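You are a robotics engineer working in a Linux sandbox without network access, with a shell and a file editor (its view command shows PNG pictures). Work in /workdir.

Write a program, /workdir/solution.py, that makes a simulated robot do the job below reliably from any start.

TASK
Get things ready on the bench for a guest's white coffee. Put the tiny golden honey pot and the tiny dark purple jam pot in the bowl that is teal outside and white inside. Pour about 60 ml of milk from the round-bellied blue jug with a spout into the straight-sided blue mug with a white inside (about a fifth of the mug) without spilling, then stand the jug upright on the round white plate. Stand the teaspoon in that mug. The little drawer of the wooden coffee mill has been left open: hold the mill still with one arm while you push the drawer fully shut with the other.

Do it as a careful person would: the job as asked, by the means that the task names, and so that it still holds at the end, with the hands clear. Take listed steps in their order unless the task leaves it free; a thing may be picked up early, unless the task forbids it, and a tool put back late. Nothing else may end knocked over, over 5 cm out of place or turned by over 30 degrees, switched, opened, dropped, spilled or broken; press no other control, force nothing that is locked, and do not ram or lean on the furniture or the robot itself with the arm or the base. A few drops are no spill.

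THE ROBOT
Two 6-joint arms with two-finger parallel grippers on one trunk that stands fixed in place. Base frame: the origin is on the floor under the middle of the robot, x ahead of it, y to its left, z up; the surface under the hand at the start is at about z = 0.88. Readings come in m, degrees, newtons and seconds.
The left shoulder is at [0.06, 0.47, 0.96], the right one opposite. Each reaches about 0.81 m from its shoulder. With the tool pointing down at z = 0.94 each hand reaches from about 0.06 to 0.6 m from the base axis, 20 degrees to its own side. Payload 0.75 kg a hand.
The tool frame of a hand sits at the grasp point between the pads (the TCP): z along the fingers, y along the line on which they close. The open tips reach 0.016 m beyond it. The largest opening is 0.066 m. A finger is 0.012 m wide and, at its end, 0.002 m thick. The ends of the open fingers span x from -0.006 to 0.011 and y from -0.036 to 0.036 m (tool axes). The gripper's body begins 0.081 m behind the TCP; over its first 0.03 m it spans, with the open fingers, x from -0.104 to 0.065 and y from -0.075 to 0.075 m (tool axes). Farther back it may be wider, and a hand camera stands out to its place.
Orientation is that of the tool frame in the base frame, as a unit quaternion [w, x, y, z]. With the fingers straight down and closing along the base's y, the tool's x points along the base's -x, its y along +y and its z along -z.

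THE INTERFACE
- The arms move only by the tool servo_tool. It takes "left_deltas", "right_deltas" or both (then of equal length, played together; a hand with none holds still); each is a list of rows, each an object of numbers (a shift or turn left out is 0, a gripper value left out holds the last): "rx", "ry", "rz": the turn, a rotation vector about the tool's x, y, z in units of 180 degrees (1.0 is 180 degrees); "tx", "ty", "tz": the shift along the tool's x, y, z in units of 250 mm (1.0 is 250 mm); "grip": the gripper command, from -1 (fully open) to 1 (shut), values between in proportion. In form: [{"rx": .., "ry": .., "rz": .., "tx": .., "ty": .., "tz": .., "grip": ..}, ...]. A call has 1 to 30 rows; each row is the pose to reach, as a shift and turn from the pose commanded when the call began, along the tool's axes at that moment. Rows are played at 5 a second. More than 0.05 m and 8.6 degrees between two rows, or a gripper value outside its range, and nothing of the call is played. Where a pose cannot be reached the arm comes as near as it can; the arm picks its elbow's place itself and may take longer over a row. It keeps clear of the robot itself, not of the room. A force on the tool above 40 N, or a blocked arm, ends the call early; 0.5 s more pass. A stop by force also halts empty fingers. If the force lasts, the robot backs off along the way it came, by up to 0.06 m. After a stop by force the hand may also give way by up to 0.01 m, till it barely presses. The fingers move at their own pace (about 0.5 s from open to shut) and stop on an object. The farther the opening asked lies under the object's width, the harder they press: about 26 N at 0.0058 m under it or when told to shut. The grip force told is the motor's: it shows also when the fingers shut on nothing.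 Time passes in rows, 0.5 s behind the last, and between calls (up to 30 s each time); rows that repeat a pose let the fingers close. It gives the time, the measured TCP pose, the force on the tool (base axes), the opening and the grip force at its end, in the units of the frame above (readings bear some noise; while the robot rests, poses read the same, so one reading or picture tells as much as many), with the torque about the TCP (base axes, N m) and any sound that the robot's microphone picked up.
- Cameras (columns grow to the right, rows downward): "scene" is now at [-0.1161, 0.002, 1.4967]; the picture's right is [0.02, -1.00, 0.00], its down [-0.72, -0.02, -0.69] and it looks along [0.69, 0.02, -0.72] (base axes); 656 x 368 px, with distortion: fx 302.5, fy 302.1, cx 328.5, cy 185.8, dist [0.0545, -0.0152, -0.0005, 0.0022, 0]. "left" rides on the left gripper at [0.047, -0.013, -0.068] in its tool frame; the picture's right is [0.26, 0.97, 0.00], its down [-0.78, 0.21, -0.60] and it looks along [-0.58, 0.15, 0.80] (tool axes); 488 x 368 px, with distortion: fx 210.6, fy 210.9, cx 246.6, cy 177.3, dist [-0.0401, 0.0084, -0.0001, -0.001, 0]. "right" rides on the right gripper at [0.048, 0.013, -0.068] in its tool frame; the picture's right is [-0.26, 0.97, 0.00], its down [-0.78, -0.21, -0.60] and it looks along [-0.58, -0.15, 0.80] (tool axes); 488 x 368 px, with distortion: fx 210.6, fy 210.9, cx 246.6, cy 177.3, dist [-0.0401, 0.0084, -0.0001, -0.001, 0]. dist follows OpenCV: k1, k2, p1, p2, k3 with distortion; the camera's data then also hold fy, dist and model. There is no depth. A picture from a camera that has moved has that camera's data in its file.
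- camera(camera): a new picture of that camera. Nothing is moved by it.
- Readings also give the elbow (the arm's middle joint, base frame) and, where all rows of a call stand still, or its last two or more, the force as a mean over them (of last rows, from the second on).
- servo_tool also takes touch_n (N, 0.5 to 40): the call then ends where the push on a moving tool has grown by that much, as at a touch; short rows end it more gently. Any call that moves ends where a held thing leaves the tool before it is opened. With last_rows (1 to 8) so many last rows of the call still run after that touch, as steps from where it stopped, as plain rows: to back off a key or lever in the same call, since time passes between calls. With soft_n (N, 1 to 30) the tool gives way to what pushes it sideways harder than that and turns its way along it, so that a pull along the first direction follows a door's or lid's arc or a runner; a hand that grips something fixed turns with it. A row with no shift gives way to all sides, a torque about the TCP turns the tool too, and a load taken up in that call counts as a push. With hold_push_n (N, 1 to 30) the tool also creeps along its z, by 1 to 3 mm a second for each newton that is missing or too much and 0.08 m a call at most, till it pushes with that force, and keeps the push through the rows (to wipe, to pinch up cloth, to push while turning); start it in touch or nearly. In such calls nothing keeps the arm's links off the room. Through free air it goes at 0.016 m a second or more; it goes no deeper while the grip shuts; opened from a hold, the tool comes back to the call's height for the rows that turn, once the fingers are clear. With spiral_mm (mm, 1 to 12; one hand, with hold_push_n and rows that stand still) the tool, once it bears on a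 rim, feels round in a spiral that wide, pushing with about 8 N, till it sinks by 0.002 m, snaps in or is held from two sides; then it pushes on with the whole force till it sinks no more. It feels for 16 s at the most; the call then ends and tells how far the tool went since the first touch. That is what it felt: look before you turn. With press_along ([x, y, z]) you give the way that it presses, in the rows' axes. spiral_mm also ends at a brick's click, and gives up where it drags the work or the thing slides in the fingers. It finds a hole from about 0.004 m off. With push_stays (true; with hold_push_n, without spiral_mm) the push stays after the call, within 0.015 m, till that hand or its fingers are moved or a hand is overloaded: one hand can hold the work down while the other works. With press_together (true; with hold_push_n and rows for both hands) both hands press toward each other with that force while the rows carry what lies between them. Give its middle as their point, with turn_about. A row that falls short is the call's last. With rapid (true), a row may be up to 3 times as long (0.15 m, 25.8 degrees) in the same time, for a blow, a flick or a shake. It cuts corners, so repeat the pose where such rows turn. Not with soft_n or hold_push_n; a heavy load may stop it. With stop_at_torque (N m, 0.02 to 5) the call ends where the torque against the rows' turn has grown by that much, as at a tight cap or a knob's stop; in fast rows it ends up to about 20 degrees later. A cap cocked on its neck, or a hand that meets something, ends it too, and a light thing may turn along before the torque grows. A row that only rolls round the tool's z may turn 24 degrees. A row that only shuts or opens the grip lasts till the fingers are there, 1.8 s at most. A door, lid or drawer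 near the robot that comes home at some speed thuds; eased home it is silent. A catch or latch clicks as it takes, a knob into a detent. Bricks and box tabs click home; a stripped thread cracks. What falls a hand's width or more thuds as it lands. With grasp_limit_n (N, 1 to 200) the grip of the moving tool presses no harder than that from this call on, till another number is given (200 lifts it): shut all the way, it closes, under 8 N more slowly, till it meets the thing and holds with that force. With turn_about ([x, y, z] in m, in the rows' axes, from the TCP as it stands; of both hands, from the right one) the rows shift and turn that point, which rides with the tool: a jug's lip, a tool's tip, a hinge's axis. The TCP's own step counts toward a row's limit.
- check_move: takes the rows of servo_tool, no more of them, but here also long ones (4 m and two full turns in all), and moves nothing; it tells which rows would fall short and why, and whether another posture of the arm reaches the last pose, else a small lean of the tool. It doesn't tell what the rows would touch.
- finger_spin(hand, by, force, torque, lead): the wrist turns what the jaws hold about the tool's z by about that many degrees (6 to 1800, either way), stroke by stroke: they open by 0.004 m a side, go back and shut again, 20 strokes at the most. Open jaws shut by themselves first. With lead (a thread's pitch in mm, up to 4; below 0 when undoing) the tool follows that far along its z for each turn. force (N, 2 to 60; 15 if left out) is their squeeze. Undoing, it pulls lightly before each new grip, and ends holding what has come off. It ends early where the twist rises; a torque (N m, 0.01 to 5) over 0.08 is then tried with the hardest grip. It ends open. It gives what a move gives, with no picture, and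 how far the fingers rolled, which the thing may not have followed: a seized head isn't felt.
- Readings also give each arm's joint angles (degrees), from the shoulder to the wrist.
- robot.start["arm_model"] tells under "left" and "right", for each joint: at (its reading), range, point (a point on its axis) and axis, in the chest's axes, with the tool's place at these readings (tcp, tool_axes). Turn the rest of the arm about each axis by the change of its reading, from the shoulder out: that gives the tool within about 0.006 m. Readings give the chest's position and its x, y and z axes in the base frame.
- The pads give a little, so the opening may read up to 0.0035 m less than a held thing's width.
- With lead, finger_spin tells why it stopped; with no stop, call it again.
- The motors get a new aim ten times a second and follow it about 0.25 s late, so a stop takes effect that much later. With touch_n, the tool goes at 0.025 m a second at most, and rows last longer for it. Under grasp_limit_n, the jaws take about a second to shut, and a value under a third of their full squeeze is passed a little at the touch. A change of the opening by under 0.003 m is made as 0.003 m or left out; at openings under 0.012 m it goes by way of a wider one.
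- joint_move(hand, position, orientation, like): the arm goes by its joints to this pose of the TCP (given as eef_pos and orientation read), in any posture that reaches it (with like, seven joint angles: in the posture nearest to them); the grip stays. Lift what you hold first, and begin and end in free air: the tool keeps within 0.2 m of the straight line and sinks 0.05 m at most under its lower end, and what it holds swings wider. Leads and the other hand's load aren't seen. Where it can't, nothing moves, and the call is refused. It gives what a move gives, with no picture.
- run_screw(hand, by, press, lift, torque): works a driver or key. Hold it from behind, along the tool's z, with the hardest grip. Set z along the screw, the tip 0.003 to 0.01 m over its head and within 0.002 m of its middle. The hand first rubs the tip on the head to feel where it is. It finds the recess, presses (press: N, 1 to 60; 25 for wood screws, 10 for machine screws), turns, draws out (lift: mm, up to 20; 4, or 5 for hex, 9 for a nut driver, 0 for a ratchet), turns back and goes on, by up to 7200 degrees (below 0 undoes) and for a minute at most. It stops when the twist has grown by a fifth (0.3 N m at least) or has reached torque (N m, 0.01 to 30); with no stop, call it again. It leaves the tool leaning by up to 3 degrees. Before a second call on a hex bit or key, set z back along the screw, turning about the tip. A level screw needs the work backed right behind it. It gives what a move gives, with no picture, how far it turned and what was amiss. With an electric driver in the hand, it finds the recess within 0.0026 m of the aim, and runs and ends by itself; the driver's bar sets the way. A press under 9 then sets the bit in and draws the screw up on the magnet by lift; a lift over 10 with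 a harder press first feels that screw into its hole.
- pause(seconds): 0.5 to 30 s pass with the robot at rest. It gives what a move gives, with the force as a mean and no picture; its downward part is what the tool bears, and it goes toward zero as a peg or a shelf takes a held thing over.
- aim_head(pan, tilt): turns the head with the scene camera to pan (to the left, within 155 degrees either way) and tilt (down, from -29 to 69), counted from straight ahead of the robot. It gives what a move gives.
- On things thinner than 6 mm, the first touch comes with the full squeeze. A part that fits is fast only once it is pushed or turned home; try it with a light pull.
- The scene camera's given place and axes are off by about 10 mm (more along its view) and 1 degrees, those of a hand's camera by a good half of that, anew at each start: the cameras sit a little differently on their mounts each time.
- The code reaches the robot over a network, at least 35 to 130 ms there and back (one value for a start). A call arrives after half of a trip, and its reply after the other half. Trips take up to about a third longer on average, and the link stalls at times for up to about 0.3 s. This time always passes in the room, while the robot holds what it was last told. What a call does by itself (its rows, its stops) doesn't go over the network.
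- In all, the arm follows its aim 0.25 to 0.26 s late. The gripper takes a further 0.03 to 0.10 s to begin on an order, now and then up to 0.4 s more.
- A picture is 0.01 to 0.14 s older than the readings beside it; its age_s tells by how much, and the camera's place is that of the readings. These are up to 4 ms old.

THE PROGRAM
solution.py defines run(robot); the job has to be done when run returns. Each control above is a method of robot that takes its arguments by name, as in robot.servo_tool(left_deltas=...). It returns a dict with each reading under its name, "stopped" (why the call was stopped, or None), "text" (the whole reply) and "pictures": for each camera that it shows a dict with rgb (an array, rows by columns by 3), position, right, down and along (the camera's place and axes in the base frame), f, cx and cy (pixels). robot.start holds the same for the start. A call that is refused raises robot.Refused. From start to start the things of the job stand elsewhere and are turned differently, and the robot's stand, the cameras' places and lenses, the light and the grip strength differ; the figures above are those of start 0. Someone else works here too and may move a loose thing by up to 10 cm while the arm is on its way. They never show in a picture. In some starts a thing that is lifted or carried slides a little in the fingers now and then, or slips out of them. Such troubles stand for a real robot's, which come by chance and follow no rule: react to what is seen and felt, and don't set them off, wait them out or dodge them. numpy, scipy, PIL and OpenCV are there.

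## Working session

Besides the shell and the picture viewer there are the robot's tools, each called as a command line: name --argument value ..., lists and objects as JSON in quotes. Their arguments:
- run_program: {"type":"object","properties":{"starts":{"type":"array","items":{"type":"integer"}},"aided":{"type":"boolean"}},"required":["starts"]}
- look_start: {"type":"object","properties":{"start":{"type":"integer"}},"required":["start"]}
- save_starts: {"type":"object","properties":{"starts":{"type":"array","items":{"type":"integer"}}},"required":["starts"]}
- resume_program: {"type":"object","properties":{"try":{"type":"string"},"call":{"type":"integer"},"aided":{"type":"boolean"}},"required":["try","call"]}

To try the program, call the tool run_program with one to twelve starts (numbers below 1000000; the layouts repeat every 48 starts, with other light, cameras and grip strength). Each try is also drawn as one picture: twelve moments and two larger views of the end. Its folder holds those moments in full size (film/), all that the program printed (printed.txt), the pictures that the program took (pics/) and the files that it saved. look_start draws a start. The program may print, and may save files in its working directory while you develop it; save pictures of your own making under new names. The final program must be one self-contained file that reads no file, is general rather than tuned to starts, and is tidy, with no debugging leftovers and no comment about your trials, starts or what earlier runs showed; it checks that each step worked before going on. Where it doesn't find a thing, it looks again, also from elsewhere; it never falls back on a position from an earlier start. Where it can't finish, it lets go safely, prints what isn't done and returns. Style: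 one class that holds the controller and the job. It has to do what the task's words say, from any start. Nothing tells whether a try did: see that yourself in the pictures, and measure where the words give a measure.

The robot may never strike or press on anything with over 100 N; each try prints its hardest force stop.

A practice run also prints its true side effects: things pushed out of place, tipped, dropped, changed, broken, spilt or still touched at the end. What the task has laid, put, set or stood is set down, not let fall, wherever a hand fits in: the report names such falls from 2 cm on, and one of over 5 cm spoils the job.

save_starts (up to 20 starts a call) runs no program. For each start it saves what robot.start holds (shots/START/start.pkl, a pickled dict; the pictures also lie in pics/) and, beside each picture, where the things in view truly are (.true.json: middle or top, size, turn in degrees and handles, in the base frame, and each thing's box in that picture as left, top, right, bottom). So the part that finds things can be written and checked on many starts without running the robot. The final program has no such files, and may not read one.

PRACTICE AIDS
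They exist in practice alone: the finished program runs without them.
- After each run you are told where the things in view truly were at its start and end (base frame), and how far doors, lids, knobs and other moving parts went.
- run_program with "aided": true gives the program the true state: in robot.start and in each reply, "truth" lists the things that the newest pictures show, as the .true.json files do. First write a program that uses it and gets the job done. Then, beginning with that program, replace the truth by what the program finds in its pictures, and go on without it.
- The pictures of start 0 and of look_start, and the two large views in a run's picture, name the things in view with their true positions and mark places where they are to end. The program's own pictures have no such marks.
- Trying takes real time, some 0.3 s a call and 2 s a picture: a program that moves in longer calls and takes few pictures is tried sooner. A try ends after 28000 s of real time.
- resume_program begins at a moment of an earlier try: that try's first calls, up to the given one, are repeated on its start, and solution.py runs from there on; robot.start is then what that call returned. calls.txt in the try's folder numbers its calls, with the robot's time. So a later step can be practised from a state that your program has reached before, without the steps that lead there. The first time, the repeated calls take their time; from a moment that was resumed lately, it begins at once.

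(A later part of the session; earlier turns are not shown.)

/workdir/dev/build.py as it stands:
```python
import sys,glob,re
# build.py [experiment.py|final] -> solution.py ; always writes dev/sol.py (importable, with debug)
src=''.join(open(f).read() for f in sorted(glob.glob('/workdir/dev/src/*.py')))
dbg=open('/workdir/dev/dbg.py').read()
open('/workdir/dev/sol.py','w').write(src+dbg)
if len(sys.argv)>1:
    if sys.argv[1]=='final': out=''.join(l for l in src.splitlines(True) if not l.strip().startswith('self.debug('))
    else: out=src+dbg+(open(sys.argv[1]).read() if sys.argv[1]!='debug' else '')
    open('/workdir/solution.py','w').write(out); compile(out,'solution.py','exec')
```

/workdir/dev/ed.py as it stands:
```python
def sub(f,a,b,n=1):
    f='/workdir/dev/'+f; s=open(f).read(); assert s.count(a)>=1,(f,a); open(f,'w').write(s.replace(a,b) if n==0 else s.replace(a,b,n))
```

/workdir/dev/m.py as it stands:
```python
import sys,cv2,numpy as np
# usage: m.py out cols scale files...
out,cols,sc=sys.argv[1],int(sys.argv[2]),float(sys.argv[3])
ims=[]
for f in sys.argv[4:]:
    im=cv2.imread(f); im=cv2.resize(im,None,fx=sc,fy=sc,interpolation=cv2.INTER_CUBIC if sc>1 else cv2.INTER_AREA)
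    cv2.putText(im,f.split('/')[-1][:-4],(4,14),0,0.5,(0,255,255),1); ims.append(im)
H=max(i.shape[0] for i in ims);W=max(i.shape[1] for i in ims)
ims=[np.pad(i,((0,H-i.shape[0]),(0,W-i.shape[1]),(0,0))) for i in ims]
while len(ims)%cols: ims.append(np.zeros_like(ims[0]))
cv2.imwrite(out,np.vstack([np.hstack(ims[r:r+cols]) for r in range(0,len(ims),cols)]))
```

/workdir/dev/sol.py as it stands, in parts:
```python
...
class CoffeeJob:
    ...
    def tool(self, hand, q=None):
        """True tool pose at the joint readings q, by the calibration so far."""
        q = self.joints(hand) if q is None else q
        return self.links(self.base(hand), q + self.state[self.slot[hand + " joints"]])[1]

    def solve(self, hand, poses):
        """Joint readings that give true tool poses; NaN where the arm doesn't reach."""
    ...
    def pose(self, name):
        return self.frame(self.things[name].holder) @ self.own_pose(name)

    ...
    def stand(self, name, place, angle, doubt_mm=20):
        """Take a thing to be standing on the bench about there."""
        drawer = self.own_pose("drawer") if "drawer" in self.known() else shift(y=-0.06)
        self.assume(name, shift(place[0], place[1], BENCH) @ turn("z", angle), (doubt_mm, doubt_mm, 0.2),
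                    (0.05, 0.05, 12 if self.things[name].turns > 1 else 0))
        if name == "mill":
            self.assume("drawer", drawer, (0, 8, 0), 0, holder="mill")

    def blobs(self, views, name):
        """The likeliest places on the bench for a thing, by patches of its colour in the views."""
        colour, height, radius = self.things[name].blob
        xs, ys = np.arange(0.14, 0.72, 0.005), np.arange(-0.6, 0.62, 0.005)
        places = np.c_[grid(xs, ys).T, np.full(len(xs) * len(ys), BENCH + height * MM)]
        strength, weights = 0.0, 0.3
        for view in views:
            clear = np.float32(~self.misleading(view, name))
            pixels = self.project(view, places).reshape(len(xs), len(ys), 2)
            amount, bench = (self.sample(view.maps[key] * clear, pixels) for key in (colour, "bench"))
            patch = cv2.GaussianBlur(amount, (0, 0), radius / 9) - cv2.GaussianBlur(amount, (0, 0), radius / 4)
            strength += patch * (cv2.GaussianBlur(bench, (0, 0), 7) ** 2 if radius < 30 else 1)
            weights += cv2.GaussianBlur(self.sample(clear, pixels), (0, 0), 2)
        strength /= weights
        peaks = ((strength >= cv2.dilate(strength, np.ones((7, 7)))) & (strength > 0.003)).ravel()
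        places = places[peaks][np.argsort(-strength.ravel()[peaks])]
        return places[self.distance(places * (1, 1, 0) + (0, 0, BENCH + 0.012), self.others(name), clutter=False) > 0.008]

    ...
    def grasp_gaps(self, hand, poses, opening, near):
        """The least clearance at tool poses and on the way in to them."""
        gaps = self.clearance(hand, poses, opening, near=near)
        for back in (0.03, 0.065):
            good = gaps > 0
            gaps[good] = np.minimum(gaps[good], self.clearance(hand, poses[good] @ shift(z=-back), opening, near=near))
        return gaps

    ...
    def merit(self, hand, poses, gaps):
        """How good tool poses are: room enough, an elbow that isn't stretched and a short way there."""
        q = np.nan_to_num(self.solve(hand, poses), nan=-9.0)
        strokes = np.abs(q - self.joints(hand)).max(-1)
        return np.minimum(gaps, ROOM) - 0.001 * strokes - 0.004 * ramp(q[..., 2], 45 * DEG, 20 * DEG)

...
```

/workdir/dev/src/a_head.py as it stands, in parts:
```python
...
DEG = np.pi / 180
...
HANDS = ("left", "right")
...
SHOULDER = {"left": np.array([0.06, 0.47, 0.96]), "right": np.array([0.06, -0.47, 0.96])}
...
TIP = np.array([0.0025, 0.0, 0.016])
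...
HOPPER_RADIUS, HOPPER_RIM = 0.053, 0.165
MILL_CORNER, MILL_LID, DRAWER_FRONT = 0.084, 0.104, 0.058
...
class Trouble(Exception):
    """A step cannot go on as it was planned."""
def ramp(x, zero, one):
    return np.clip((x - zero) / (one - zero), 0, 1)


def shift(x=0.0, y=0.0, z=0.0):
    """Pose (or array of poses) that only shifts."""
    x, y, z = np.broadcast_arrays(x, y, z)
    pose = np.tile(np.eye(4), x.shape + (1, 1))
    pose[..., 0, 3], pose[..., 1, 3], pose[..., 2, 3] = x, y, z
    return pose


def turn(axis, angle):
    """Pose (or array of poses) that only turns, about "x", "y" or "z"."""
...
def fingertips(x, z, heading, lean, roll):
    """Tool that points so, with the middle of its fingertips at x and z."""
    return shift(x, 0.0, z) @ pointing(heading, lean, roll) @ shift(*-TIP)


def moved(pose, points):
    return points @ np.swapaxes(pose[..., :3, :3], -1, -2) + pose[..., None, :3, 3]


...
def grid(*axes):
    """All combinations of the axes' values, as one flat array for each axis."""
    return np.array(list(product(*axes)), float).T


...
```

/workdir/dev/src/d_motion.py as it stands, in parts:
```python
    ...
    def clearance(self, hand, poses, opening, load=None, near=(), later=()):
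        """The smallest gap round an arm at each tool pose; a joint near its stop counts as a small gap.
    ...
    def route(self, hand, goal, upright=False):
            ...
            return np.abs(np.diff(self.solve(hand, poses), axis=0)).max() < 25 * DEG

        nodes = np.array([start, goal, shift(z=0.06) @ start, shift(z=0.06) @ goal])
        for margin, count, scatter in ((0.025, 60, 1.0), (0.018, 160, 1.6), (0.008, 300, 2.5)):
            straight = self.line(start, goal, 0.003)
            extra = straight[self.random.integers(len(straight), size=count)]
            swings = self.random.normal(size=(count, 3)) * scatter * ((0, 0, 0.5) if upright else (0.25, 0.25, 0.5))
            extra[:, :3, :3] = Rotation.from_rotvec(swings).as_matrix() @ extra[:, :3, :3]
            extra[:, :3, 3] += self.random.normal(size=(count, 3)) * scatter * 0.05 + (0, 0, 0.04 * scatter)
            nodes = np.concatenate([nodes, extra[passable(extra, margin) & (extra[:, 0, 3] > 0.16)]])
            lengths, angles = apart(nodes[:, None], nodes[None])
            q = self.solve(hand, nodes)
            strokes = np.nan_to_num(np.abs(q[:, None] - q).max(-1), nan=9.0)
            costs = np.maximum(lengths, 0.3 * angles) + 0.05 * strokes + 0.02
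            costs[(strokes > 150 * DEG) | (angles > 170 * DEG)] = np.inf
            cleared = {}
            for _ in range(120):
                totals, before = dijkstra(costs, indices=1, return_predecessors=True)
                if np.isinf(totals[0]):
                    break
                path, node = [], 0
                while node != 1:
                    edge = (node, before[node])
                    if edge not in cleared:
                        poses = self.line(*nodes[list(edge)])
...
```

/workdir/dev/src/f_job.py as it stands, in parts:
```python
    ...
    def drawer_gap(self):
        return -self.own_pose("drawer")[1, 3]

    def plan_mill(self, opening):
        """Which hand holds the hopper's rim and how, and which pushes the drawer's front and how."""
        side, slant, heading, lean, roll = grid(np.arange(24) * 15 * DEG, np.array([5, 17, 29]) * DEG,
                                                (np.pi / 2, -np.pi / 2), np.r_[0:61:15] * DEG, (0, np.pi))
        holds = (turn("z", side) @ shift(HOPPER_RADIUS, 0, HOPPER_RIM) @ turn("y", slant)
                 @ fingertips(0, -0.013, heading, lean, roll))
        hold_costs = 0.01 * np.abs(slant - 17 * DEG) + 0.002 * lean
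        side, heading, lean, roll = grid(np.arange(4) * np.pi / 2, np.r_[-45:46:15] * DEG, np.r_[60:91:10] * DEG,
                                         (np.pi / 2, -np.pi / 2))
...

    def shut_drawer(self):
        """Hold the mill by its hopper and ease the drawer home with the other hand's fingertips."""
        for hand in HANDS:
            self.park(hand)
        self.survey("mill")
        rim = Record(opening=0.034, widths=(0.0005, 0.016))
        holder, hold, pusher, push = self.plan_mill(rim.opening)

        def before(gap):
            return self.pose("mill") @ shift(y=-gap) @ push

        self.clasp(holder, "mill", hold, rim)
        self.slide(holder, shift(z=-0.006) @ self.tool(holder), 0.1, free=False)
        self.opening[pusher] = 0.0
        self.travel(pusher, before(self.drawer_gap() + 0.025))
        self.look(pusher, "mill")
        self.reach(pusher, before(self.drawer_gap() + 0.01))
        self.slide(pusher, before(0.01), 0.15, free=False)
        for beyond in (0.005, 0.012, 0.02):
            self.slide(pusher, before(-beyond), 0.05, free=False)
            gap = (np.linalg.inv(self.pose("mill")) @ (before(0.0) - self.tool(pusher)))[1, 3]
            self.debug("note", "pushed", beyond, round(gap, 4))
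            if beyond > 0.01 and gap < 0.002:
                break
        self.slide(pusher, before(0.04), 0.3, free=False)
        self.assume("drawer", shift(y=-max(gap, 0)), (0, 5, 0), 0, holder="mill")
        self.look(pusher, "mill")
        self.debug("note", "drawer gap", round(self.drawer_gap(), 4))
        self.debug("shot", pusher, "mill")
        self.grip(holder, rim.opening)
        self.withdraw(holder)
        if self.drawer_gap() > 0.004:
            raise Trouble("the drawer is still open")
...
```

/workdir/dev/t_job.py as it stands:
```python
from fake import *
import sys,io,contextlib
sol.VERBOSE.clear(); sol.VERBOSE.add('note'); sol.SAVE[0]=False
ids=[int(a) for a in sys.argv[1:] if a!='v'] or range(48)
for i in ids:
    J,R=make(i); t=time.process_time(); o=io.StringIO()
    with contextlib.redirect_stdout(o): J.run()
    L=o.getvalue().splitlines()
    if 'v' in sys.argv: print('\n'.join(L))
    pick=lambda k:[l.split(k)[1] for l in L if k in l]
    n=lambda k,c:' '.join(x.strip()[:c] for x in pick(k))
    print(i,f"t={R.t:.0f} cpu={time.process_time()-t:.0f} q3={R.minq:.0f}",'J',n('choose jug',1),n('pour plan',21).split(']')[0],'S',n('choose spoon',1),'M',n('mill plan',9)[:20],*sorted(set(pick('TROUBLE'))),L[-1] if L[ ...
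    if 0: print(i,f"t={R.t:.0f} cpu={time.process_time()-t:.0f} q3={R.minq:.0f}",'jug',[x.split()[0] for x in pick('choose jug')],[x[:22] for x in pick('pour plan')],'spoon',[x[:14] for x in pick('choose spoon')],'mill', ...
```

```bash
cd /workdir/dev; python3 - <<'E'
import re
s=open('src/f_job.py').read()
a=s.index('    def plan_mill'); b=s.index('    def shut_drawer')
s=s[:a]+'''    def pushing(self, gap, along, heading, lean, roll, steeper):
        """Fingertips on the drawer's front while it is open by a gap; the wider it is open, the steeper they stand."""
        lean = lean - steeper * ramp(gap, 0, 0.08)
        return self.pose("mill") @ shift(y=-DRAWER_FRONT - gap) @ fingertips(along, 0.063, heading, lean, roll)

    @staticmethod
    def mill_holds():
        """Pinches of the hopper's rim and of the lid's corners: the grasps, where to check their room, and costs."""
        side, slant, heading, lean, roll = grid(np.arange(24) * 15 * DEG, np.array([5, 17, 29]) * DEG,
                                                (np.pi / 2, -np.pi / 2), np.r_[0:61:15] * DEG, (0, np.pi))
        rims = (turn("z", side) @ shift(HOPPER_RADIUS, 0, HOPPER_RIM) @ turn("y", slant)
                @ fingertips(0, -0.013, heading, lean, roll))
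        costs = 0.01 * np.abs(slant - 17 * DEG) + 0.002 * lean
        side, heading, lean, roll = grid(np.r_[45:360:90] * DEG, np.r_[-45:46:15] * DEG, np.r_[60:91:10] * DEG,
                                         (np.pi / 2, -np.pi / 2))
        corners = turn("z", side) @ fingertips(MILL_CORNER, MILL_LID, np.pi + heading, lean, roll)
        return (np.r_[rims, corners], np.r_[rims, corners @ shift(z=-0.016)],
                np.r_[costs, 0.012 + 0.003 * np.abs(heading) - 0.004 * lean])

    def plan_mill(self, opening):
        """Which hand holds the mill and how, and which pushes the drawer and how."""
        holds, checks, hold_costs = self.mill_holds()
        pushes = grid((-0.028, 0, 0.028), np.r_[15:166:15] * DEG, np.r_[30:71:10] * DEG, np.arange(8) * 45 * DEG,
                      (0, 25 * DEG))
        along, heading, lean, _, steeper = pushes
        push_costs = 0.1 * np.abs(along) - 0.012 * np.sin(heading) * np.sin(lean - steeper / 2)
        stations = np.array([self.pushing(gap, *pushes) for gap in np.linspace(0.014, self.drawer_gap() + 0.02, 4)])
        mill, plans = self.pose("mill"), []
        for holder, pusher in (HANDS, HANDS[::-1]):
            home = self.pushing(-0.014, *pushes)
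            reached = np.flatnonzero(~np.isnan(self.solve(pusher, home)[:, 0]))
            gaps = self.clearance(pusher, stations[:, reached], 0.0, near=("drawer",)).min(0)
            merits = np.where(gaps > 0, self.merit(pusher, home[reached], gaps) - push_costs[reached], -1)
            hold_gaps = self.grasp_gaps(holder, mill @ checks, opening, ())
            free = np.flatnonzero(hold_gaps > 0)
            for i in np.argsort(-merits)[:40:3]:
                if merits[i] > -0.5 and len(free):
                    poses = mill @ holds[free]
                    gaps = self.clearance(holder, poses, opening, near=("mill",), later=stations[:, reached[i]])
                    gaps = np.minimum(gaps, 2 * hold_gaps[free])
                    totals = np.where(gaps > 0, merits[i] + self.merit(holder, poses, gaps) - hold_costs[free], -1)
                    plans.append((totals.max(), holder, holds[free[totals.argmax()]], pusher, pushes[:, reached[i]]))
        plan = max(plans, key=lambda plan: plan[0], default=(-1,))
        if plan[0] < -0.5:
            raise Trouble("there is no room for both hands at the mill")
        self.debug("note", "mill plan", round(plan[0], 4), plan[1], plan[2][:3, 2:].T.round(3).tolist(), plan[4][0], (plan[4][1:] / DEG).round())
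        return plan[1:]

'''+s[b:]
open('src/f_job.py','w').write(s)
from ed import sub
sub('src/f_job.py','return self.pose("mill") @ shift(y=-gap) @ push','return self.pushing(gap, *push)')
sub('src/f_job.py','before(self.drawer_gap() + 0.025)','before(self.drawer_gap() + 0.02)')
sub('src/f_job.py','before(0.04)','before(0.035)')
sub('src/f_job.py','''            gap = (np.linalg.inv(self.pose("mill")) @ (before(0.0) - self.tool(pusher)))[1, 3]
''','''            gap = -DRAWER_FRONT - moved(np.linalg.inv(self.pose("mill")) @ self.tool(pusher), TIP[None])[0, 1]
''')
sub('src/d_motion.py','''+ (0, 0, 0.04 * scatter)
''','''+ (0, 0, 0.04 * scatter)
            extra[:, :2, 3] += (SHOULDER[hand] - extra[:, :3, 3])[:, :2] * self.random.random((count, 1)) * 0.08 * scatter
''')
sub('src/d_motion.py','for _ in range(120):','for _ in range(200):')
E
python3 build.py; export OMP_NUM_THREADS=1 OPENBLAS_NUM_THREADS=1; (python3 t_job.py $(seq 0 23) > j1.txt 2>&1 &); python3 t_job.py $(seq 24 47) > j2.txt 2>&1; sleep 10; cat j1.txt j2.txt | sed "s/  */ /g" | cut -c1-200
```

```text
0 t=179 cpu=5 q3=34 J l 0.0131 [30. -8. S l M 0.0327 le 
1 t=163 cpu=3 q3=37 J 0.0094 [320. -16. S l M 0.0334 le 
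2 t=148 cpu=3 q3=40 J 0.0078 [330. -16. S r M 0.0326 le 
3 t=173 cpu=5 q3=34 J r 0.0116 [320. 0. S l M 0.0293 le 
4 t=157 cpu=3 q3=32 J 0.0077 [330. 0. S l M 0.0315 le 
5 t=175 cpu=3 q3=34 J l 0.0082 [340. -16. S l M 0.0327 le 
6 t=174 cpu=3 q3=34 J r 0.007 [330. -16. S r M 0.0327 le 
7 t=194 cpu=3 q3=32 J l 0.003 [320. -32. S r M 0.0322 le the left arm has no free way 
8 t=176 cpu=5 q3=37 J l 0.0129 [60. 0. S l M 0.0288 le 
9 t=164 cpu=4 q3=38 J 0.0099 [330. -8. S r M 0.0333 le 
10 t=162 cpu=4 q3=22 J 0.0087 [320. -24. S l M 0.0247 le 
11 t=170 cpu=4 q3=37 J l 0.01 [160. 8. S r M 0.034 lef 
12 t=178 cpu=4 q3=32 J l 0.009 [320. -16. S l M 0.033 lef 
13 t=149 cpu=2 q3=37 J 0.0031 [0. 0. S r M 0.0297 ri 
14 t=170 cpu=3 q3=35 J r 0.0064 [40. 0. S r M 0.0283 le 
15 t=154 cpu=3 q3=33 J 0.0076 [10. 0. S l M 0.033 rig 
16 t=160 cpu=4 q3=38 J 0.0133 [40. 0. S l M 0.0339 le 
17 t=147 cpu=3 q3=45 J 0.0124 [160. 8. S r M 0.0287 le 
18 t=175 cpu=3 q3=34 J r -0.0005 [310. -32. S l M 0.0311 le 
19 t=162 cpu=4 q3=30 J 0.0115 [60. 0. S l M 0.0319 le 
20 t=182 cpu=4 q3=38 J l 0.009 [310. -8. S l M 0.034 lef 
21 t=176 cpu=5 q3=31 J r 0.0114 [10. 0. S l M 0.034 lef 
22 t=161 cpu=3 q3=37 J l 0.01 [320. -8. S r M 0.0247 ri 
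23 t=176 cpu=3 q3=37 J l 0.0099 [320. -16. S l M 0.0283 le 
24 t=178 cpu=4 q3=41 J r 0.0132 [20. -8. S l M 0.0344 le 
25 t=174 cpu=3 q3=51 J l 0.01 [160. 8. S r M 0.0254 ri 
26 t=170 cpu=4 q3=37 J r 0.0128 [10. 0. S l M 0.0283 ri 
27 t=176 cpu=4 q3=39 J l 0.0059 [310. -24. S l M 0.033 lef 
28 t=173 cpu=5 q3=36 J r 0.0116 [20. 0. S l M 0.0341 le 
29 t=185 cpu=3 q3=37 J l 0.0029 [320. -32. S l M 0.0311 le 
30 t=172 cpu=3 q3=37 J l 0.0111 [340. -8. S l M 0.0314 ri 
31 t=174 cpu=5 q3=28 J l 0.0123 [160. 8. S l M 0.0333 le 
32 t=146 cpu=3 q3=40 J 0.0112 [340. -8. S r M 0.0327 le 
33 t=157 cpu=4 q3=36 J 0.0072 [30. 0. S r M 0.0333 le 
34 t=169 cpu=4 q3=43 J 0.0124 [70. 0. S l M 0.0339 le 
35 t=158 cpu=4 q3=41 J 0.0113 [340. -8. S l M 0.0267 le 
36 t=180 cpu=3 q3=34 J l 0.0082 [340. -16. S l M 0.0327 le 
37 t=176 cpu=6 q3=40 J l 0.0122 [160. 8. S l M 0.0241 ri the left arm has no free way 
38 t=180 cpu=3 q3=34 J l 0.0081 [330. -16. S l M 0.0327 le 
39 t=173 cpu=4 q3=41 J r 0.0132 [20. -8. S l M 0.0344 le 
40 t=163 cpu=5 q3=43 J r 0.0116 [320. 0. S r M 0.0344 le 
41 t=184 cpu=4 q3=37 J l 0.0093 [320. -16. S l M 0.034 lef 
42 t=154 cpu=2 q3=40 J 0.0072 [330. -16. S l M 0.0255 ri 
43 t=173 cpu=4 q3=37 J l 0.0104 [320. -16. S l M 0.0314 le 
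44 t=157 cpu=4 q3=31 J 0.0105 [320. -16. S l M 0.0249 ri 
45 t=154 cpu=3 q3=39 J -0.0016 [330. 0. S r M 0.0342 ri 
46 t=178 cpu=3 q3=34 J l 0.0082 [340. -16. S l M 0.0327 le 
47 t=175 cpu=3 q3=36 J l 0.0057 [310. -24. S l M 0.0254 ri 
```

```bash
cd /workdir/dev; python3 build.py debug
```

```text
(no output)
```

run_program --starts '[0,37,29,23]'

```text
start 0: the program ran to its end; ended at 291 s after 237 calls; force stops 0; side effects: none; picture: runs/013_start0/film.png
truly, at the start (base frame, m): small honey pot middle [0.404, 0.206, 0.9], turned -120.0 degrees; bowl top [0.385, 0.44, 0.887], turned 82.0 degrees; small jam pot middle [0.434, 0.305, 0.9], turned -142.0 degrees; milk jug middle [0.275, 0.084, 0.93], turned 44.0 degrees; blue mug middle [0.385, -0.109, 0.924], turned -5.0 degrees; plate top [0.333, -0.389, 0.885], turned 92.0 degrees; coffee mill middle [0.553, 0.026, 0.978], turned -101.0 degrees; coffee mill drawer middle [0.484, 0.04, 0.921], slid to 0.06 (shut 0.0, open 0.075); teaspoon middle [0.27, -0.15, 0.887], turned -90.0 degrees; mug top [0.366, -0.107, 0.886], turned -5.0 degrees; coffee mill crank middle [0.541, -0.033, 1.101], turned to 0.0 degrees (shut 0.0, open 360.0); orange half middle [0.531, 0.238, 0.912], turned 8.0 degrees; orange half middle [0.529, 0.321, 0.912], turned -67.0 degrees; lettuce leaf middle [0.527, -0.128, 0.894], turned -92.0 degrees; teal breakfast bowl middle [0.385, 0.44, 0.911], turned 82.0 degrees; lettuce leaf middle [0.528, -0.22, 0.894], turned -89.0 degrees
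truly, at the end (base frame, m): small honey pot middle [0.386, 0.459, 0.907], turned -91.0 degrees; bowl top [0.385, 0.44, 0.887], turned 82.0 degrees; small jam pot middle [0.385, 0.418, 0.91], turned -113.0 degrees; milk jug middle [0.348, -0.394, 0.935], turned -14.0 degrees; blue mug middle [0.385, -0.109, 0.924], turned -5.0 degrees; plate top [0.333, -0.389, 0.885], turned 92.0 degrees; coffee mill middle [0.553, 0.026, 0.978], turned -101.0 degrees; coffee mill drawer middle [0.484, 0.04, 0.921], slid to 0.06 (shut 0.0, open 0.075); teaspoon middle [0.343, -0.105, 0.95], turned -5.0 degrees; mug top [0.366, -0.107, 0.886], turned -5.0 degrees; plate middle [0.333, -0.389, 0.891], turned 92.0 degrees; teal breakfast bowl middle [0.385, 0.44, 0.911], turned 82.0 degrees; orange half middle [0.529, 0.321, 0.912], turned -67.0 degrees; orange half middle [0.53, 0.403, 0.912], turned 58.0 degrees; lettuce leaf middle [0.529, -0.313, 0.893], turned -90.0 degrees; orange half middle [0.531, 0.238, 0.912], turned 8.0 degrees
truly, parts that move: coffee mill drawer slides from 0 (shut) to 75 (open) mm: 60 at the start, 60 to 60 on the way, 60 at the end; coffee mill crank turns from 0 (shut) to 360 (open) degrees: 0 at the start, 0 to 0 on the way, 0 at the end
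At 70 s: the left arm was stopped: stopped in row 3 (left hand): the held thing left the tool; the commanded pose is now the measured one.
The mug holds about 92 ml of milk.
At 232 s: the mill is not where it was.
At 246 s: the mill is not where it was.
At 261 s: the mill is not where it was.
At 273 s: the mill is not where it was.
At 286 s: the mill is not where it was.
Not done: shut the mill's drawer.

start 37: the program ran to its end; ended at 236 s after 194 calls; force stops 0; side effects: none; picture: runs/013_start37/film.png
truly, at the start (base frame, m): small honey pot middle [0.462, 0.137, 0.9], turned 35.0 degrees; bowl top [0.332, 0.402, 0.887], turned 99.0 degrees; small jam pot middle [0.467, 0.228, 0.9], turned -75.0 degrees; milk jug middle [0.321, 0.067, 0.93], turned 137.0 degrees; blue mug middle [0.406, -0.096, 0.924], turned 2.0 degrees; plate top [0.41, -0.26, 0.885], turned 0.0 degrees; coffee mill middle [0.637, 0.122, 0.978], turned -110.0 degrees; coffee mill drawer middle [0.57, 0.146, 0.921], slid to 0.06 (shut 0.0, open 0.075); teaspoon middle [0.32, -0.1, 0.887], turned -90.0 degrees; mug top [0.387, -0.097, 0.886], turned 2.0 degrees; teal breakfast bowl middle [0.332, 0.402, 0.911], turned 99.0 degrees; coffee mill crank middle [0.616, 0.065, 1.101], turned to 0.0 degrees (shut 0.0, open 360.0); plate middle [0.41, -0.26, 0.891], turned 0.0 degrees; orange half middle [0.581, 0.288, 0.912], turned 8.0 degrees; orange half middle [0.579, 0.371, 0.912], turned -67.0 degrees; lettuce leaf middle [0.579, -0.263, 0.893], turned -90.0 degrees
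truly, at the end (base frame, m): small honey pot middle [0.346, 0.415, 0.908], turned 20.0 degrees; bowl top [0.332, 0.402, 0.887], turned 99.0 degrees; small jam pot middle [0.317, 0.387, 0.909], turned -34.0 degrees; milk jug middle [0.398, -0.249, 0.935], turned 135.0 degrees; blue mug middle [0.406, -0.096, 0.924], turned 2.0 degrees; plate top [0.41, -0.26, 0.885], turned 0.0 degrees; coffee mill middle [0.731, 0.116, 0.978], turned -113.0 degrees; coffee mill drawer middle [0.666, 0.143, 0.921], slid to 0.06 (shut 0.0, open 0.075); teaspoon middle [0.373, -0.114, 0.95], turned 19.0 degrees; mug top [0.387, -0.097, 0.886], turned 2.0 degrees; teal breakfast bowl middle [0.332, 0.402, 0.911], turned 99.0 degrees; plate middle [0.41, -0.26, 0.891], turned 0.0 degrees; orange half middle [0.579, 0.371, 0.912], turned -67.0 degrees; orange half middle [0.581, 0.288, 0.912], turned 8.0 degrees; orange half middle [0.58, 0.453, 0.912], turned 58.0 degrees; lettuce leaf middle [0.579, -0.263, 0.893], turned -90.0 degrees
truly, parts that move: coffee mill drawer slides from 0 (shut) to 75 (open) mm: 60 at the start, 60 to 60 on the way, 60 at the end; coffee mill crank turns from 0 (shut) to 360 (open) degrees: 0 at the start, 0 to 0.8 on the way, 0.8 at the end
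The mug holds about 66 ml of milk.
At 176 s: the spoon is not where it was.
At 229 s: the mill is not where it was.
At 234 s: there is no room for both hands at the mill.
At 234 s: there is no room for both hands at the mill.
At 234 s: there is no room for both hands at the mill.
At 234 s: there is no room for both hands at the mill.
Not done: shut the mill's drawer.

start 29: the program ran to its end; ended at 291 s after 240 calls; force stops 1, the hardest at 40 N; side effects: none; picture: runs/013_start29/film.png
truly, at the start (base frame, m): small honey pot middle [0.508, 0.264, 0.9], turned -125.0 degrees; bowl top [0.447, 0.389, 0.887], turned -11.0 degrees; small jam pot middle [0.585, 0.24, 0.9], turned 31.0 degrees; milk jug middle [0.478, 0.03, 0.93], turned 0.0 degrees; blue mug middle [0.532, -0.067, 0.924], turned 7.0 degrees; plate top [0.51, -0.26, 0.885], turned 0.0 degrees; coffee mill middle [0.6, 0.11, 0.978], turned -90.0 degrees; coffee mill drawer middle [0.529, 0.11, 0.921], slid to 0.06 (shut 0.0, open 0.075); teaspoon middle [0.42, -0.1, 0.887], turned -90.0 degrees; coffee mill crank middle [0.6, 0.05, 1.101], turned to 0.0 degrees (shut 0.0, open 360.0); teal breakfast bowl middle [0.447, 0.389, 0.911], turned -11.0 degrees; plate middle [0.51, -0.26, 0.891], turned 0.0 degrees
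truly, at the end (base frame, m): small honey pot middle [0.462, 0.402, 0.908], turned -144.0 degrees; bowl top [0.447, 0.389, 0.887], turned -10.0 degrees; small jam pot middle [0.432, 0.376, 0.908], turned -76.0 degrees; milk jug middle [0.516, -0.274, 0.935], turned -60.0 degrees; blue mug middle [0.532, -0.067, 0.924], turned 7.0 degrees; coffee mill middle [0.599, 0.113, 0.978], turned -92.0 degrees; coffee mill drawer middle [0.525, 0.116, 0.921], slid to 0.0627 (shut 0.0, open 0.075); teaspoon middle [0.492, -0.076, 0.951], turned 7.0 degrees; mug top [0.514, -0.069, 0.886], turned 7.0 degrees; teal breakfast bowl middle [0.447, 0.389, 0.911], turned -10.0 degrees; plate middle [0.51, -0.26, 0.891], turned 0.0 degrees; coffee mill crank middle [0.595, 0.053, 1.101], turned to 1.1 degrees (shut 0.0, open 360.0)
truly, parts that move: coffee mill drawer slides from 0 (shut) to 75 (open) mm: 60 at the start, 60 to 62.7 on the way, 62.7 at the end; coffee mill crank turns from 0 (shut) to 360 (open) degrees: 0 at the start, 0 to 1.1 on the way, 1.1 at the end
At 76 s: the left arm has no free way.
At 78 s: the left arm was stopped: stopped in row 3 (left hand): the force on the tool passed its limit at 40 N (the readings are from after the stop); the commanded pose is now the measured one.
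The mug holds about 70 ml of milk.
At 225 s: the mill is not where it was.
At 238 s: the mill is not where it was.
At 252 s: the mill is not where it was.
At 268 s: the mill is not where it was.
At 283 s: the mill is not where it was.
Not done: shut the mill's drawer.

start 23: the program ran to its end; ended at 330 s after 261 calls; force stops 0; side effects: none; picture: runs/013_start23/film.png
truly, at the start (base frame, m): small honey pot middle [0.341, 0.198, 0.9], turned 14.0 degrees; bowl top [0.388, 0.465, 0.887], turned -54.0 degrees; small jam pot middle [0.477, 0.288, 0.9], turned 7.0 degrees; milk jug middle [0.389, 0.114, 0.93], turned 7.0 degrees; blue mug middle [0.457, -0.065, 0.924], turned 88.0 degrees; plate top [0.369, -0.329, 0.885], turned 5.0 degrees; coffee mill middle [0.605, 0.102, 0.979], turned -21.0 degrees; coffee mill drawer middle [0.58, 0.036, 0.923], slid to 0.0596 (shut 0.0, open 0.075); teaspoon middle [0.32, -0.1, 0.887], turned -90.0 degrees; mug top [0.456, -0.084, 0.886], turned 88.0 degrees; plate middle [0.369, -0.329, 0.891], turned 5.0 degrees; coffee mill crank middle [0.663, 0.083, 1.102], turned to -0.4 degrees (shut 0.0, open 360.0); teal breakfast bowl middle [0.388, 0.465, 0.911], turned -54.0 degrees; orange half middle [0.581, 0.288, 0.912], turned 8.0 degrees; lettuce leaf middle [0.577, -0.078, 0.894], turned -92.0 degrees; lettuce leaf middle [0.578, -0.17, 0.894], turned -89.0 degrees
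truly, at the end (base frame, m): small honey pot middle [0.402, 0.451, 0.909], turned 59.0 degrees; bowl top [0.388, 0.465, 0.887], turned -54.0 degrees; small jam pot middle [0.374, 0.479, 0.908], turned 22.0 degrees; milk jug middle [0.377, -0.336, 0.935], turned -30.0 degrees; blue mug middle [0.457, -0.065, 0.924], turned 88.0 degrees; coffee mill middle [0.605, 0.102, 0.979], turned -21.0 degrees; coffee mill drawer middle [0.58, 0.036, 0.923], slid to 0.0596 (shut 0.0, open 0.075); teaspoon middle [0.446, -0.104, 0.95], turned 56.0 degrees; mug top [0.456, -0.084, 0.886], turned 88.0 degrees; plate middle [0.369, -0.329, 0.891], turned 5.0 degrees; teal breakfast bowl middle [0.388, 0.465, 0.911], turned -54.0 degrees; orange half middle [0.579, 0.371, 0.912], turned -67.0 degrees; orange half middle [0.581, 0.288, 0.912], turned 8.0 degrees; orange half middle [0.58, 0.453, 0.912], turned 58.0 degrees; lettuce leaf middle [0.579, -0.263, 0.893], turned -90.0 degrees
truly, parts that move: coffee mill drawer slides from 0 (shut) to 75 (open) mm: 59.6 at the start, 59.6 to 59.6 on the way, 59.6 at the end; coffee mill crank turns from 0 (shut) to 360 (open) degrees: -0.4 at the start, -0.4 to -0.4 on the way, -0.4 at the end
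At 155 s: the mug holds only 47 ml.
The mug holds about 54 ml of milk.
At 292 s: the mill is not where it was.
At 301 s: the mill is not where it was.
At 309 s: the mill is not where it was.
At 318 s: the mill is not where it was.
At 326 s: the mill is not where it was.
Not done: shut the mill's drawer.
```

```bash
cd /workdir/runs; for s in 0 37 29 23; do echo == $s; grep -E "^ t=|MILK" 013_start$s/log.txt | grep -v "STEP\|prospects\|handle grasps" | cut -c1-130 | sed 's/  */ /g; s/strength/s/; s/lowest/lo/' | awk '!/mill is not|mill plan/ || c++<2'; done
```

```text
== 0
 t=5.2 choose honey left 0.0197 [ 0. 0. -1.] [0.5 0.87 0. ]
 t=19.8 gripped honey 0.0381 25.4
 t=29.5 set down honey [ 0.3 18.2 9.4] [0. 0. 1.]
 t=32.4 choose jam left 0.0178 [-0. -0. -1.] [ 0.5 0.87 -0. ]
 t=39.6 gripped jam 0.0378 26.3
 t=48.8 set down jam [ 1.1 -24.5 11.4] [-0.01 -0. 1. ]
 t=55.5 choose jug left 0.0507 [ 0.09 0. -1. ] [1. 0. 0.09]
 t=67.3 gripped jug 0.0597 25.7
 t=70.2 TROUBLE the left arm was stopped: stopped in row 3 (left hand): the held thing left the tool; the commanded pose is now th
 t=74.8 choose jug left 0.0507 [ 0.09 0. -1. ] [1. 0. 0.09]
 t=87.4 gripped jug 0.0602 26.2
 t=96.7 set down jug [261. 67.3 880.6] [-0. 0. 1.]
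 t=115.3 gripped jug 0.0062 26.6
 t=116.5 pour plan 0.013 [30. -8.] [ 0.259 -0.06 1.102]
 MILK [44] level 6.0 ml 0 s 0.051 lo 6.0 clear 1.00 tilt 36.1
 MILK [45] level 6.0 ml 0 s 0.096 lo 6.0 clear 1.00 tilt 44.6
 MILK [46] level 6.0 ml 0 s 0.092 lo 6.0 clear 1.00 tilt 48.8
 MILK [47] level 6.0 ml 0 s 0.087 lo 6.0 clear 1.00 tilt 54.2
 MILK [48] level 16.0 ml 35 s 0.059 lo 6.0 clear 1.00 tilt 59.0
 MILK [49] level 11.5 ml 19 s 0.089 lo 6.0 clear 1.00 tilt 63.2
 MILK [50] level 18.5 ml 44 s 0.072 lo 6.0 clear 1.00 tilt 68.8
 MILK [51] level 20.5 ml 51 s 0.077 lo 6.0 clear 1.00 tilt 70.9
 MILK [52] level 26.0 ml 70 s 0.044 lo 6.0 clear 1.00 tilt 72.1
 MILK [53] level 30.5 ml 85 s 0.059 lo 6.0 clear 1.00 tilt 77.0
 MILK [54] level 32.5 ml 92 s 0.083 lo 6.0 clear 1.00 tilt 36.1
 t=184.4 set down jug [1.2 1.5 7.3] [-0.01 -0. 1. ]
 t=187.2 choose spoon left 0.0394 [ 0.64 0. -0.77] [-0.77 0. -0.64]
 t=196.3 gripped spoon 0.0078 26.2
 t=209.5 set down spoon [ 7.7 -7.3 31.2] [-0.65 0.71 -0.26]
 t=224.8 mill plan 0.0327 left [[0.417, 0.374, -0.828], [0.008, -0.053, 0.167]] 0.0 [105. 70. 225. 0.]
 t=232.1 TROUBLE the mill is not where it was
== 37
 t=4.7 choose honey left 0.0193 [ 0. 0. -1.] [0.87 0.5 0. ]
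 t=20.7 gripped honey 0.0378 21.3
 t=30.1 set down honey [14.2 12. 8.5] [-0. 0. 1.]
 t=33.0 choose jam left 0.0176 [ 0. 0. -1.] [1. 0. 0.]
 t=46.1 gripped jam 0.0378 21.9
 t=55.1 set down jam [-15.3 -15.1 11.6] [-0.01 0. 1. ]
 t=62.6 choose jug left 0.0506 [-0.09 0. -1. ] [ 1. -0. -0.09]
 t=76.6 gripped jug 0.0597 22.2
 t=87.7 set down jug [334. 58.9 881.8] [-0.01 0.01 1. ]
 t=109.7 gripped jug 0.0059 21.6
 t=111.0 pour plan 0.0123 [160. 8.] [0.405 0.024 1.102]
 MILK [39] level 6.0 ml 0 s 0.044 lo 6.0 clear 1.00 tilt 36.0
 MILK [40] level 6.0 ml 0 s 0.045 lo 6.0 clear 1.00 tilt 43.5
 MILK [41] level 6.0 ml 0 s 0.067 lo 6.0 clear 1.00 tilt 49.0
 MILK [42] level 6.5 ml 2 s 0.098 lo 6.0 clear 1.00 tilt 54.3
 MILK [43] level 12.0 ml 21 s 0.088 lo 6.0 clear 1.00 tilt 58.8
 MILK [44] level 19.0 ml 45 s 0.093 lo 6.0 clear 1.00 tilt 63.9
 MILK [45] level 23.0 ml 59 s 0.065 lo 6.0 clear 1.00 tilt 65.7
 MILK [46] level 25.0 ml 66 s 0.088 lo 6.0 clear 1.00 tilt 36.5
 t=164.3 set down jug [ 1.6 -0.9 4.3] [-0. 0. 1.]
 t=167.4 choose spoon left 0.0439 [ 0.5 0. -0.87] [-0.87 0. -0.5 ]
 t=176.3 TROUBLE the spoon is not where it was
 t=188.3 choose spoon left 0.0443 [ 0.5 0. -0.87] [-0.87 0. -0.5 ]
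 t=200.2 gripped spoon 0.0078 22.0
 t=213.6 set down spoon [ 6.9 -8. 28.8] [-0.5 0.87 0. ]
 t=224.4 mill plan 0.0245 right [[-0.696, 0.696, -0.174], [0.069, -0.072, 0.107]] 0.0 [ 60. 70. 270. 0.]
 t=228.6 TROUBLE the mill is not where it was
 t=233.7 TROUBLE there is no room for both hands at the mill
 t=233.7 TROUBLE there is no room for both hands at the mill
 t=233.7 TROUBLE there is no room for both hands at the mill
 t=233.7 TROUBLE there is no room for both hands at the mill
== 29
 t=4.6 choose honey left 0.0195 [ 0. 0. -1.] [0.5 0.87 0. ]
 t=17.8 gripped honey 0.038 31.8
 t=26.9 set down honey [16.3 12.4 9.2] [-0.01 -0. 1. ]
 t=30.7 choose jam left 0.0127 [ 0.22 -0.13 -0.97] [-0.84 0.48 -0.26]
 t=40.0 gripped jam 0.0376 31.8
 t=50.4 set down jam [-16.8 -14. 11.8] [-0.01 -0. 1. ]
 t=58.6 choose jug left 0.0462 [ 0.54 0.2 -0.82] [0.77 0.28 0.57]
 t=74.4 gripped jug 0.0597 32.2
 t=75.6 TROUBLE the left arm has no free way
 t=78.2 TROUBLE the left arm was stopped: stopped in row 3 (left hand): the force on the tool passed its limit at 40 N (the readin
 t=98.1 set down jug [420. 30.7 881.4] [-0. 0. 1.]
 t=117.5 gripped jug 0.0073 31.9
 t=118.7 pour plan 0.0027 [320. -32.] [0.465 0.041 1.103]
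 MILK [40] level 6.0 ml 0 s 0.034 lo 6.0 clear 1.00 tilt 36.0
 MILK [41] level 6.0 ml 0 s 0.036 lo 6.0 clear 1.00 tilt 48.1
 MILK [42] level 6.0 ml 0 s 0.036 lo 6.0 clear 1.00 tilt 48.6
 MILK [43] level 6.0 ml 0 s 0.038 lo 6.0 clear 1.00 tilt 54.1
 MILK [44] level 11.0 ml 17 s 0.097 lo 6.0 clear 1.00 tilt 59.9
 MILK [45] level 12.0 ml 21 s 0.086 lo 6.0 clear 1.00 tilt 63.0
 MILK [46] level 15.5 ml 33 s 0.099 lo 6.0 clear 1.00 tilt 66.5
 MILK [47] level 25.0 ml 66 s 0.095 lo 6.0 clear 1.00 tilt 73.4
 MILK [48] level 26.0 ml 70 s 0.104 lo 6.0 clear 1.00 tilt 35.8
 t=177.5 set down jug [1.3 0.6 9.3] [-0. -0.01 1. ]
 t=180.4 choose spoon left 0.0375 [ 0.64 0. -0.77] [-0.77 0. -0.64]
 t=190.8 gripped spoon 0.0076 31.8
 t=207.0 set down spoon [ 9. -5.2 31.7] [-0.66 0.71 -0.26]
 t=221.2 mill plan 0.0311 left [[0.417, 0.374, -0.828], [0.008, -0.053, 0.167]] 0.0 [120. 70. 225. 0.]
 t=224.9 TROUBLE the mill is not where it was
== 23
 t=5.3 choose honey left 0.0189 [-0. -0.26 -0.97] [ 0. 0.97 -0.26]
 t=20.9 gripped honey 0.0378 32.8
 t=29.0 set down honey [ 13.9 -13.6 8.5] [-0. 0. 1.]
 t=32.0 choose jam left 0.0183 [-0. 0. -1.] [-0.5 0.87 0. ]
 t=40.4 gripped jam 0.0378 33.0
 t=49.4 set down jam [-15.1 14.9 9.4] [-0.01 -0. 1. ]
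 t=56.0 choose jug left 0.0504 [-0.09 0. -1. ] [-1. -0. 0.09]
 t=66.8 gripped jug 0.0596 33.5
 t=79.9 set down jug [371. 109.7 880.5] [ 0. -0. 1.]
 t=93.4 gripped jug 0.0095 33.0
 t=94.8 pour plan 0.0099 [320. -16.] [0.441 0.029 1.103]
 MILK [35] level 6.0 ml 0 s 0.027 lo 6.0 clear 1.00 tilt 37.0
 MILK [36] level 6.0 ml 0 s 0.024 lo 6.0 clear 1.00 tilt 43.9
 MILK [37] level 6.0 ml 0 s 0.024 lo 6.0 clear 1.00 tilt 48.3
 MILK [38] level 6.0 ml 0 s 0.023 lo 6.0 clear 1.00 tilt 52.8
 MILK [39] level 17.0 ml 38 s 0.018 lo 6.0 clear 1.00 tilt 56.7
 MILK [40] level 6.0 ml 0 s 0.062 lo 6.0 clear 1.00 tilt 60.1
 MILK [41] level 6.0 ml 0 s 0.110 lo 6.0 clear 0.69 tilt 67.6
 MILK [42] level 10.0 ml 14 s 0.082 lo 6.0 clear 0.73 tilt 74.3
 MILK [43] level 15.5 ml 33 s 0.092 lo 6.0 clear 0.82 tilt 79.0
 MILK [44] level 18.5 ml 44 s 0.072 lo 6.0 clear 0.61 tilt 84.0
 MILK [45] level 9.0 ml 10 s 0.047 lo 6.0 clear 0.29 tilt 85.8
 MILK [46] level 19.5 ml 47 s 0.091 lo 6.0 clear 1.00 tilt 33.5
 t=155.3 TROUBLE the mug holds only 47 ml
 t=155.3 pour plan 0.0101 [330. -24.] [0.445 0.004 1.059]
 MILK [48] level 20.5 ml 51 s 0.103 lo 6.0 clear 1.00 tilt 35.8
 MILK [49] level 20.0 ml 49 s 0.110 lo 6.0 clear 1.00 tilt 45.3
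 MILK [50] level 20.0 ml 49 s 0.114 lo 6.0 clear 1.00 tilt 47.0
 MILK [51] level 20.0 ml 49 s 0.115 lo 6.0 clear 1.00 tilt 47.3
 MILK [52] level 20.0 ml 49 s 0.119 lo 6.0 clear 1.00 tilt 50.9
 MILK [53] level 20.0 ml 49 s 0.116 lo 6.0 clear 1.00 tilt 53.2
 MILK [54] level 20.0 ml 49 s 0.116 lo 6.0 clear 1.00 tilt 50.2
 MILK [55] level 20.0 ml 49 s 0.114 lo 6.0 clear 1.00 tilt 51.8
 MILK [56] level 19.5 ml 47 s 0.117 lo 6.0 clear 1.00 tilt 53.8
 MILK [57] level 20.0 ml 49 s 0.115 lo 6.0 clear 1.00 tilt 55.4
 MILK [58] level 20.0 ml 49 s 0.120 lo 6.0 clear 1.00 tilt 56.1
 MILK [59] level 19.5 ml 47 s 0.124 lo 6.0 clear 1.00 tilt 58.2
 MILK [60] level 19.5 ml 47 s 0.127 lo 6.0 clear 1.00 tilt 58.4
 MILK [61] level 19.5 ml 47 s 0.128 lo 6.0 clear 1.00 tilt 60.1
 MILK [62] level 19.5 ml 47 s 0.120 lo 6.0 clear 1.00 tilt 61.7
 MILK [63] level 20.5 ml 51 s 0.058 lo 6.0 clear 1.00 tilt 64.5
 MILK [64] level 19.5 ml 47 s 0.076 lo 6.0 clear 1.00 tilt 63.2
 MILK [65] level 16.0 ml 35 s 0.053 lo 6.0 clear 1.00 tilt 66.6
 MILK [66] level 22.0 ml 56 s 0.118 lo 6.0 clear 1.00 tilt 73.4
 MILK [67] level 21.5 ml 54 s 0.119 lo 6.0 clear 1.00 tilt 35.9
 t=248.4 set down jug [ 2.1 -0. 7.9] [-0.01 -0. 1. ]
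 t=251.5 choose spoon left 0.041 [ 0.26 0. -0.97] [-0.97 0. -0.26]
 t=261.8 gripped spoon 0.0073 33.0
 t=274.6 set down spoon [ -4. -10.4 28.9] [ 0.5 0.87 -0.01]
 t=288.7 mill plan 0.0287 left [[0.469, -0.306, -0.828], [-0.049, -0.022, 0.167]] 0.0 [90. 60. 90. 25.]
 t=292.1 TROUBLE the mill is not where it was
```

View /workdir/runs/013_start0/film.png

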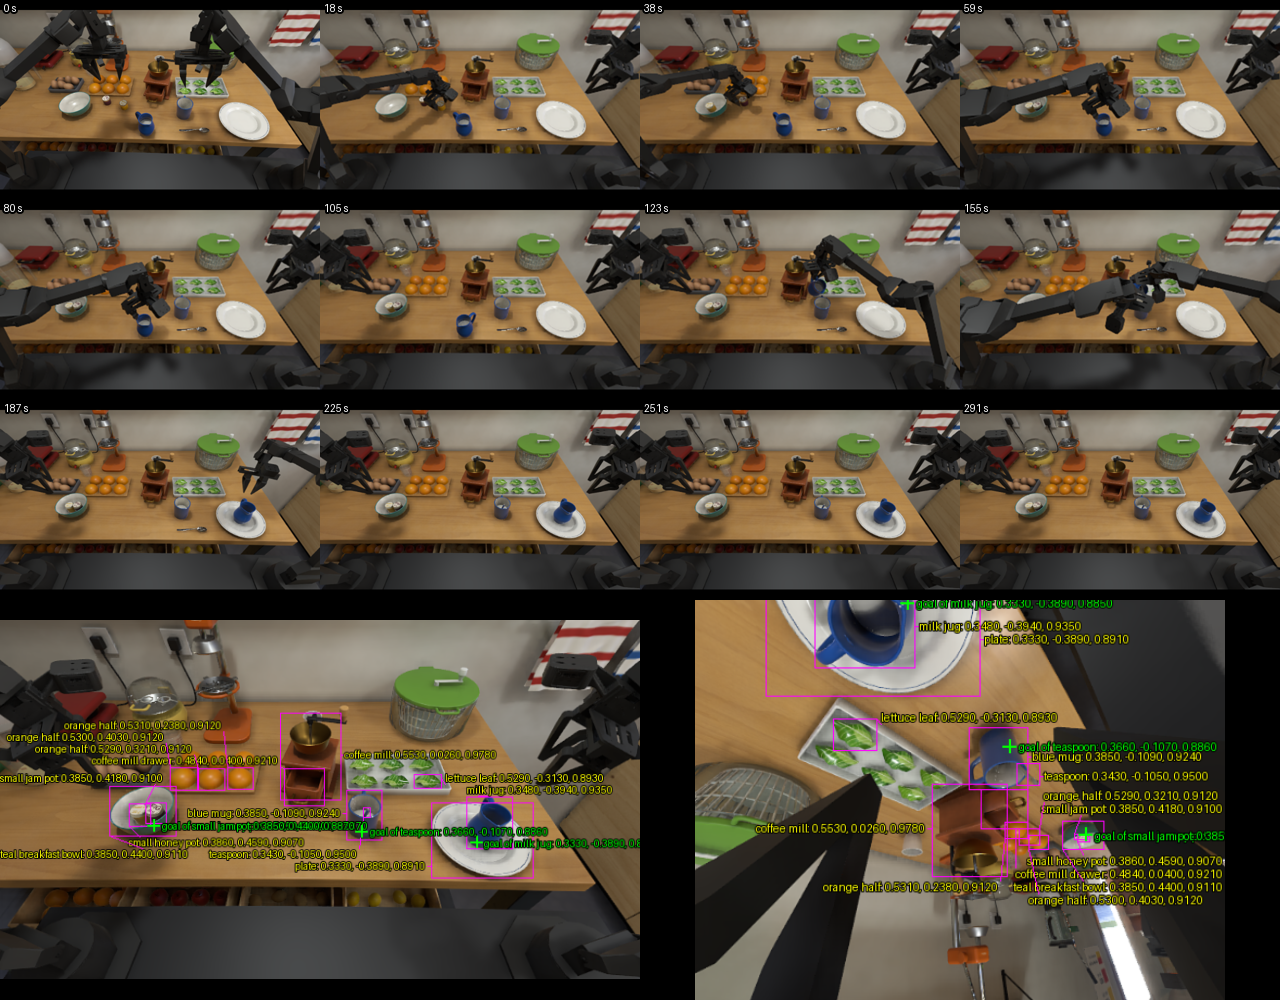

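```bash
cd /workdir/runs; for s in 0 37 29 23; do grep -B2 -m1 "mill is not" 013_start$s/log.txt | grep "^  \["; done; f() { n=$(grep -B2 -m1 "mill is not" 013_start$1/log.txt | grep "^  \[" | tail -1 | sed 's/^  \[\([0-9]*\)\].*/\1/'); ls 013_start$1/ov_0$n*; }; python3 ../dev/m.py ../dev/v.png 2 0.62 $(f 0) $(f 37) $(f 29) $(f 23)
```

```text
  [69] t=232.1 cpu=18 left drawer:0.78 mill:0.37 
  [66] t=228.6 cpu=16 right mill:0.08 
  [62] t=224.9 cpu=15 left drawer:0.56 mill:0.40 mug:0.85 
  [80] t=292.1 cpu=19 left drawer:0.52 mill:0.25 
```

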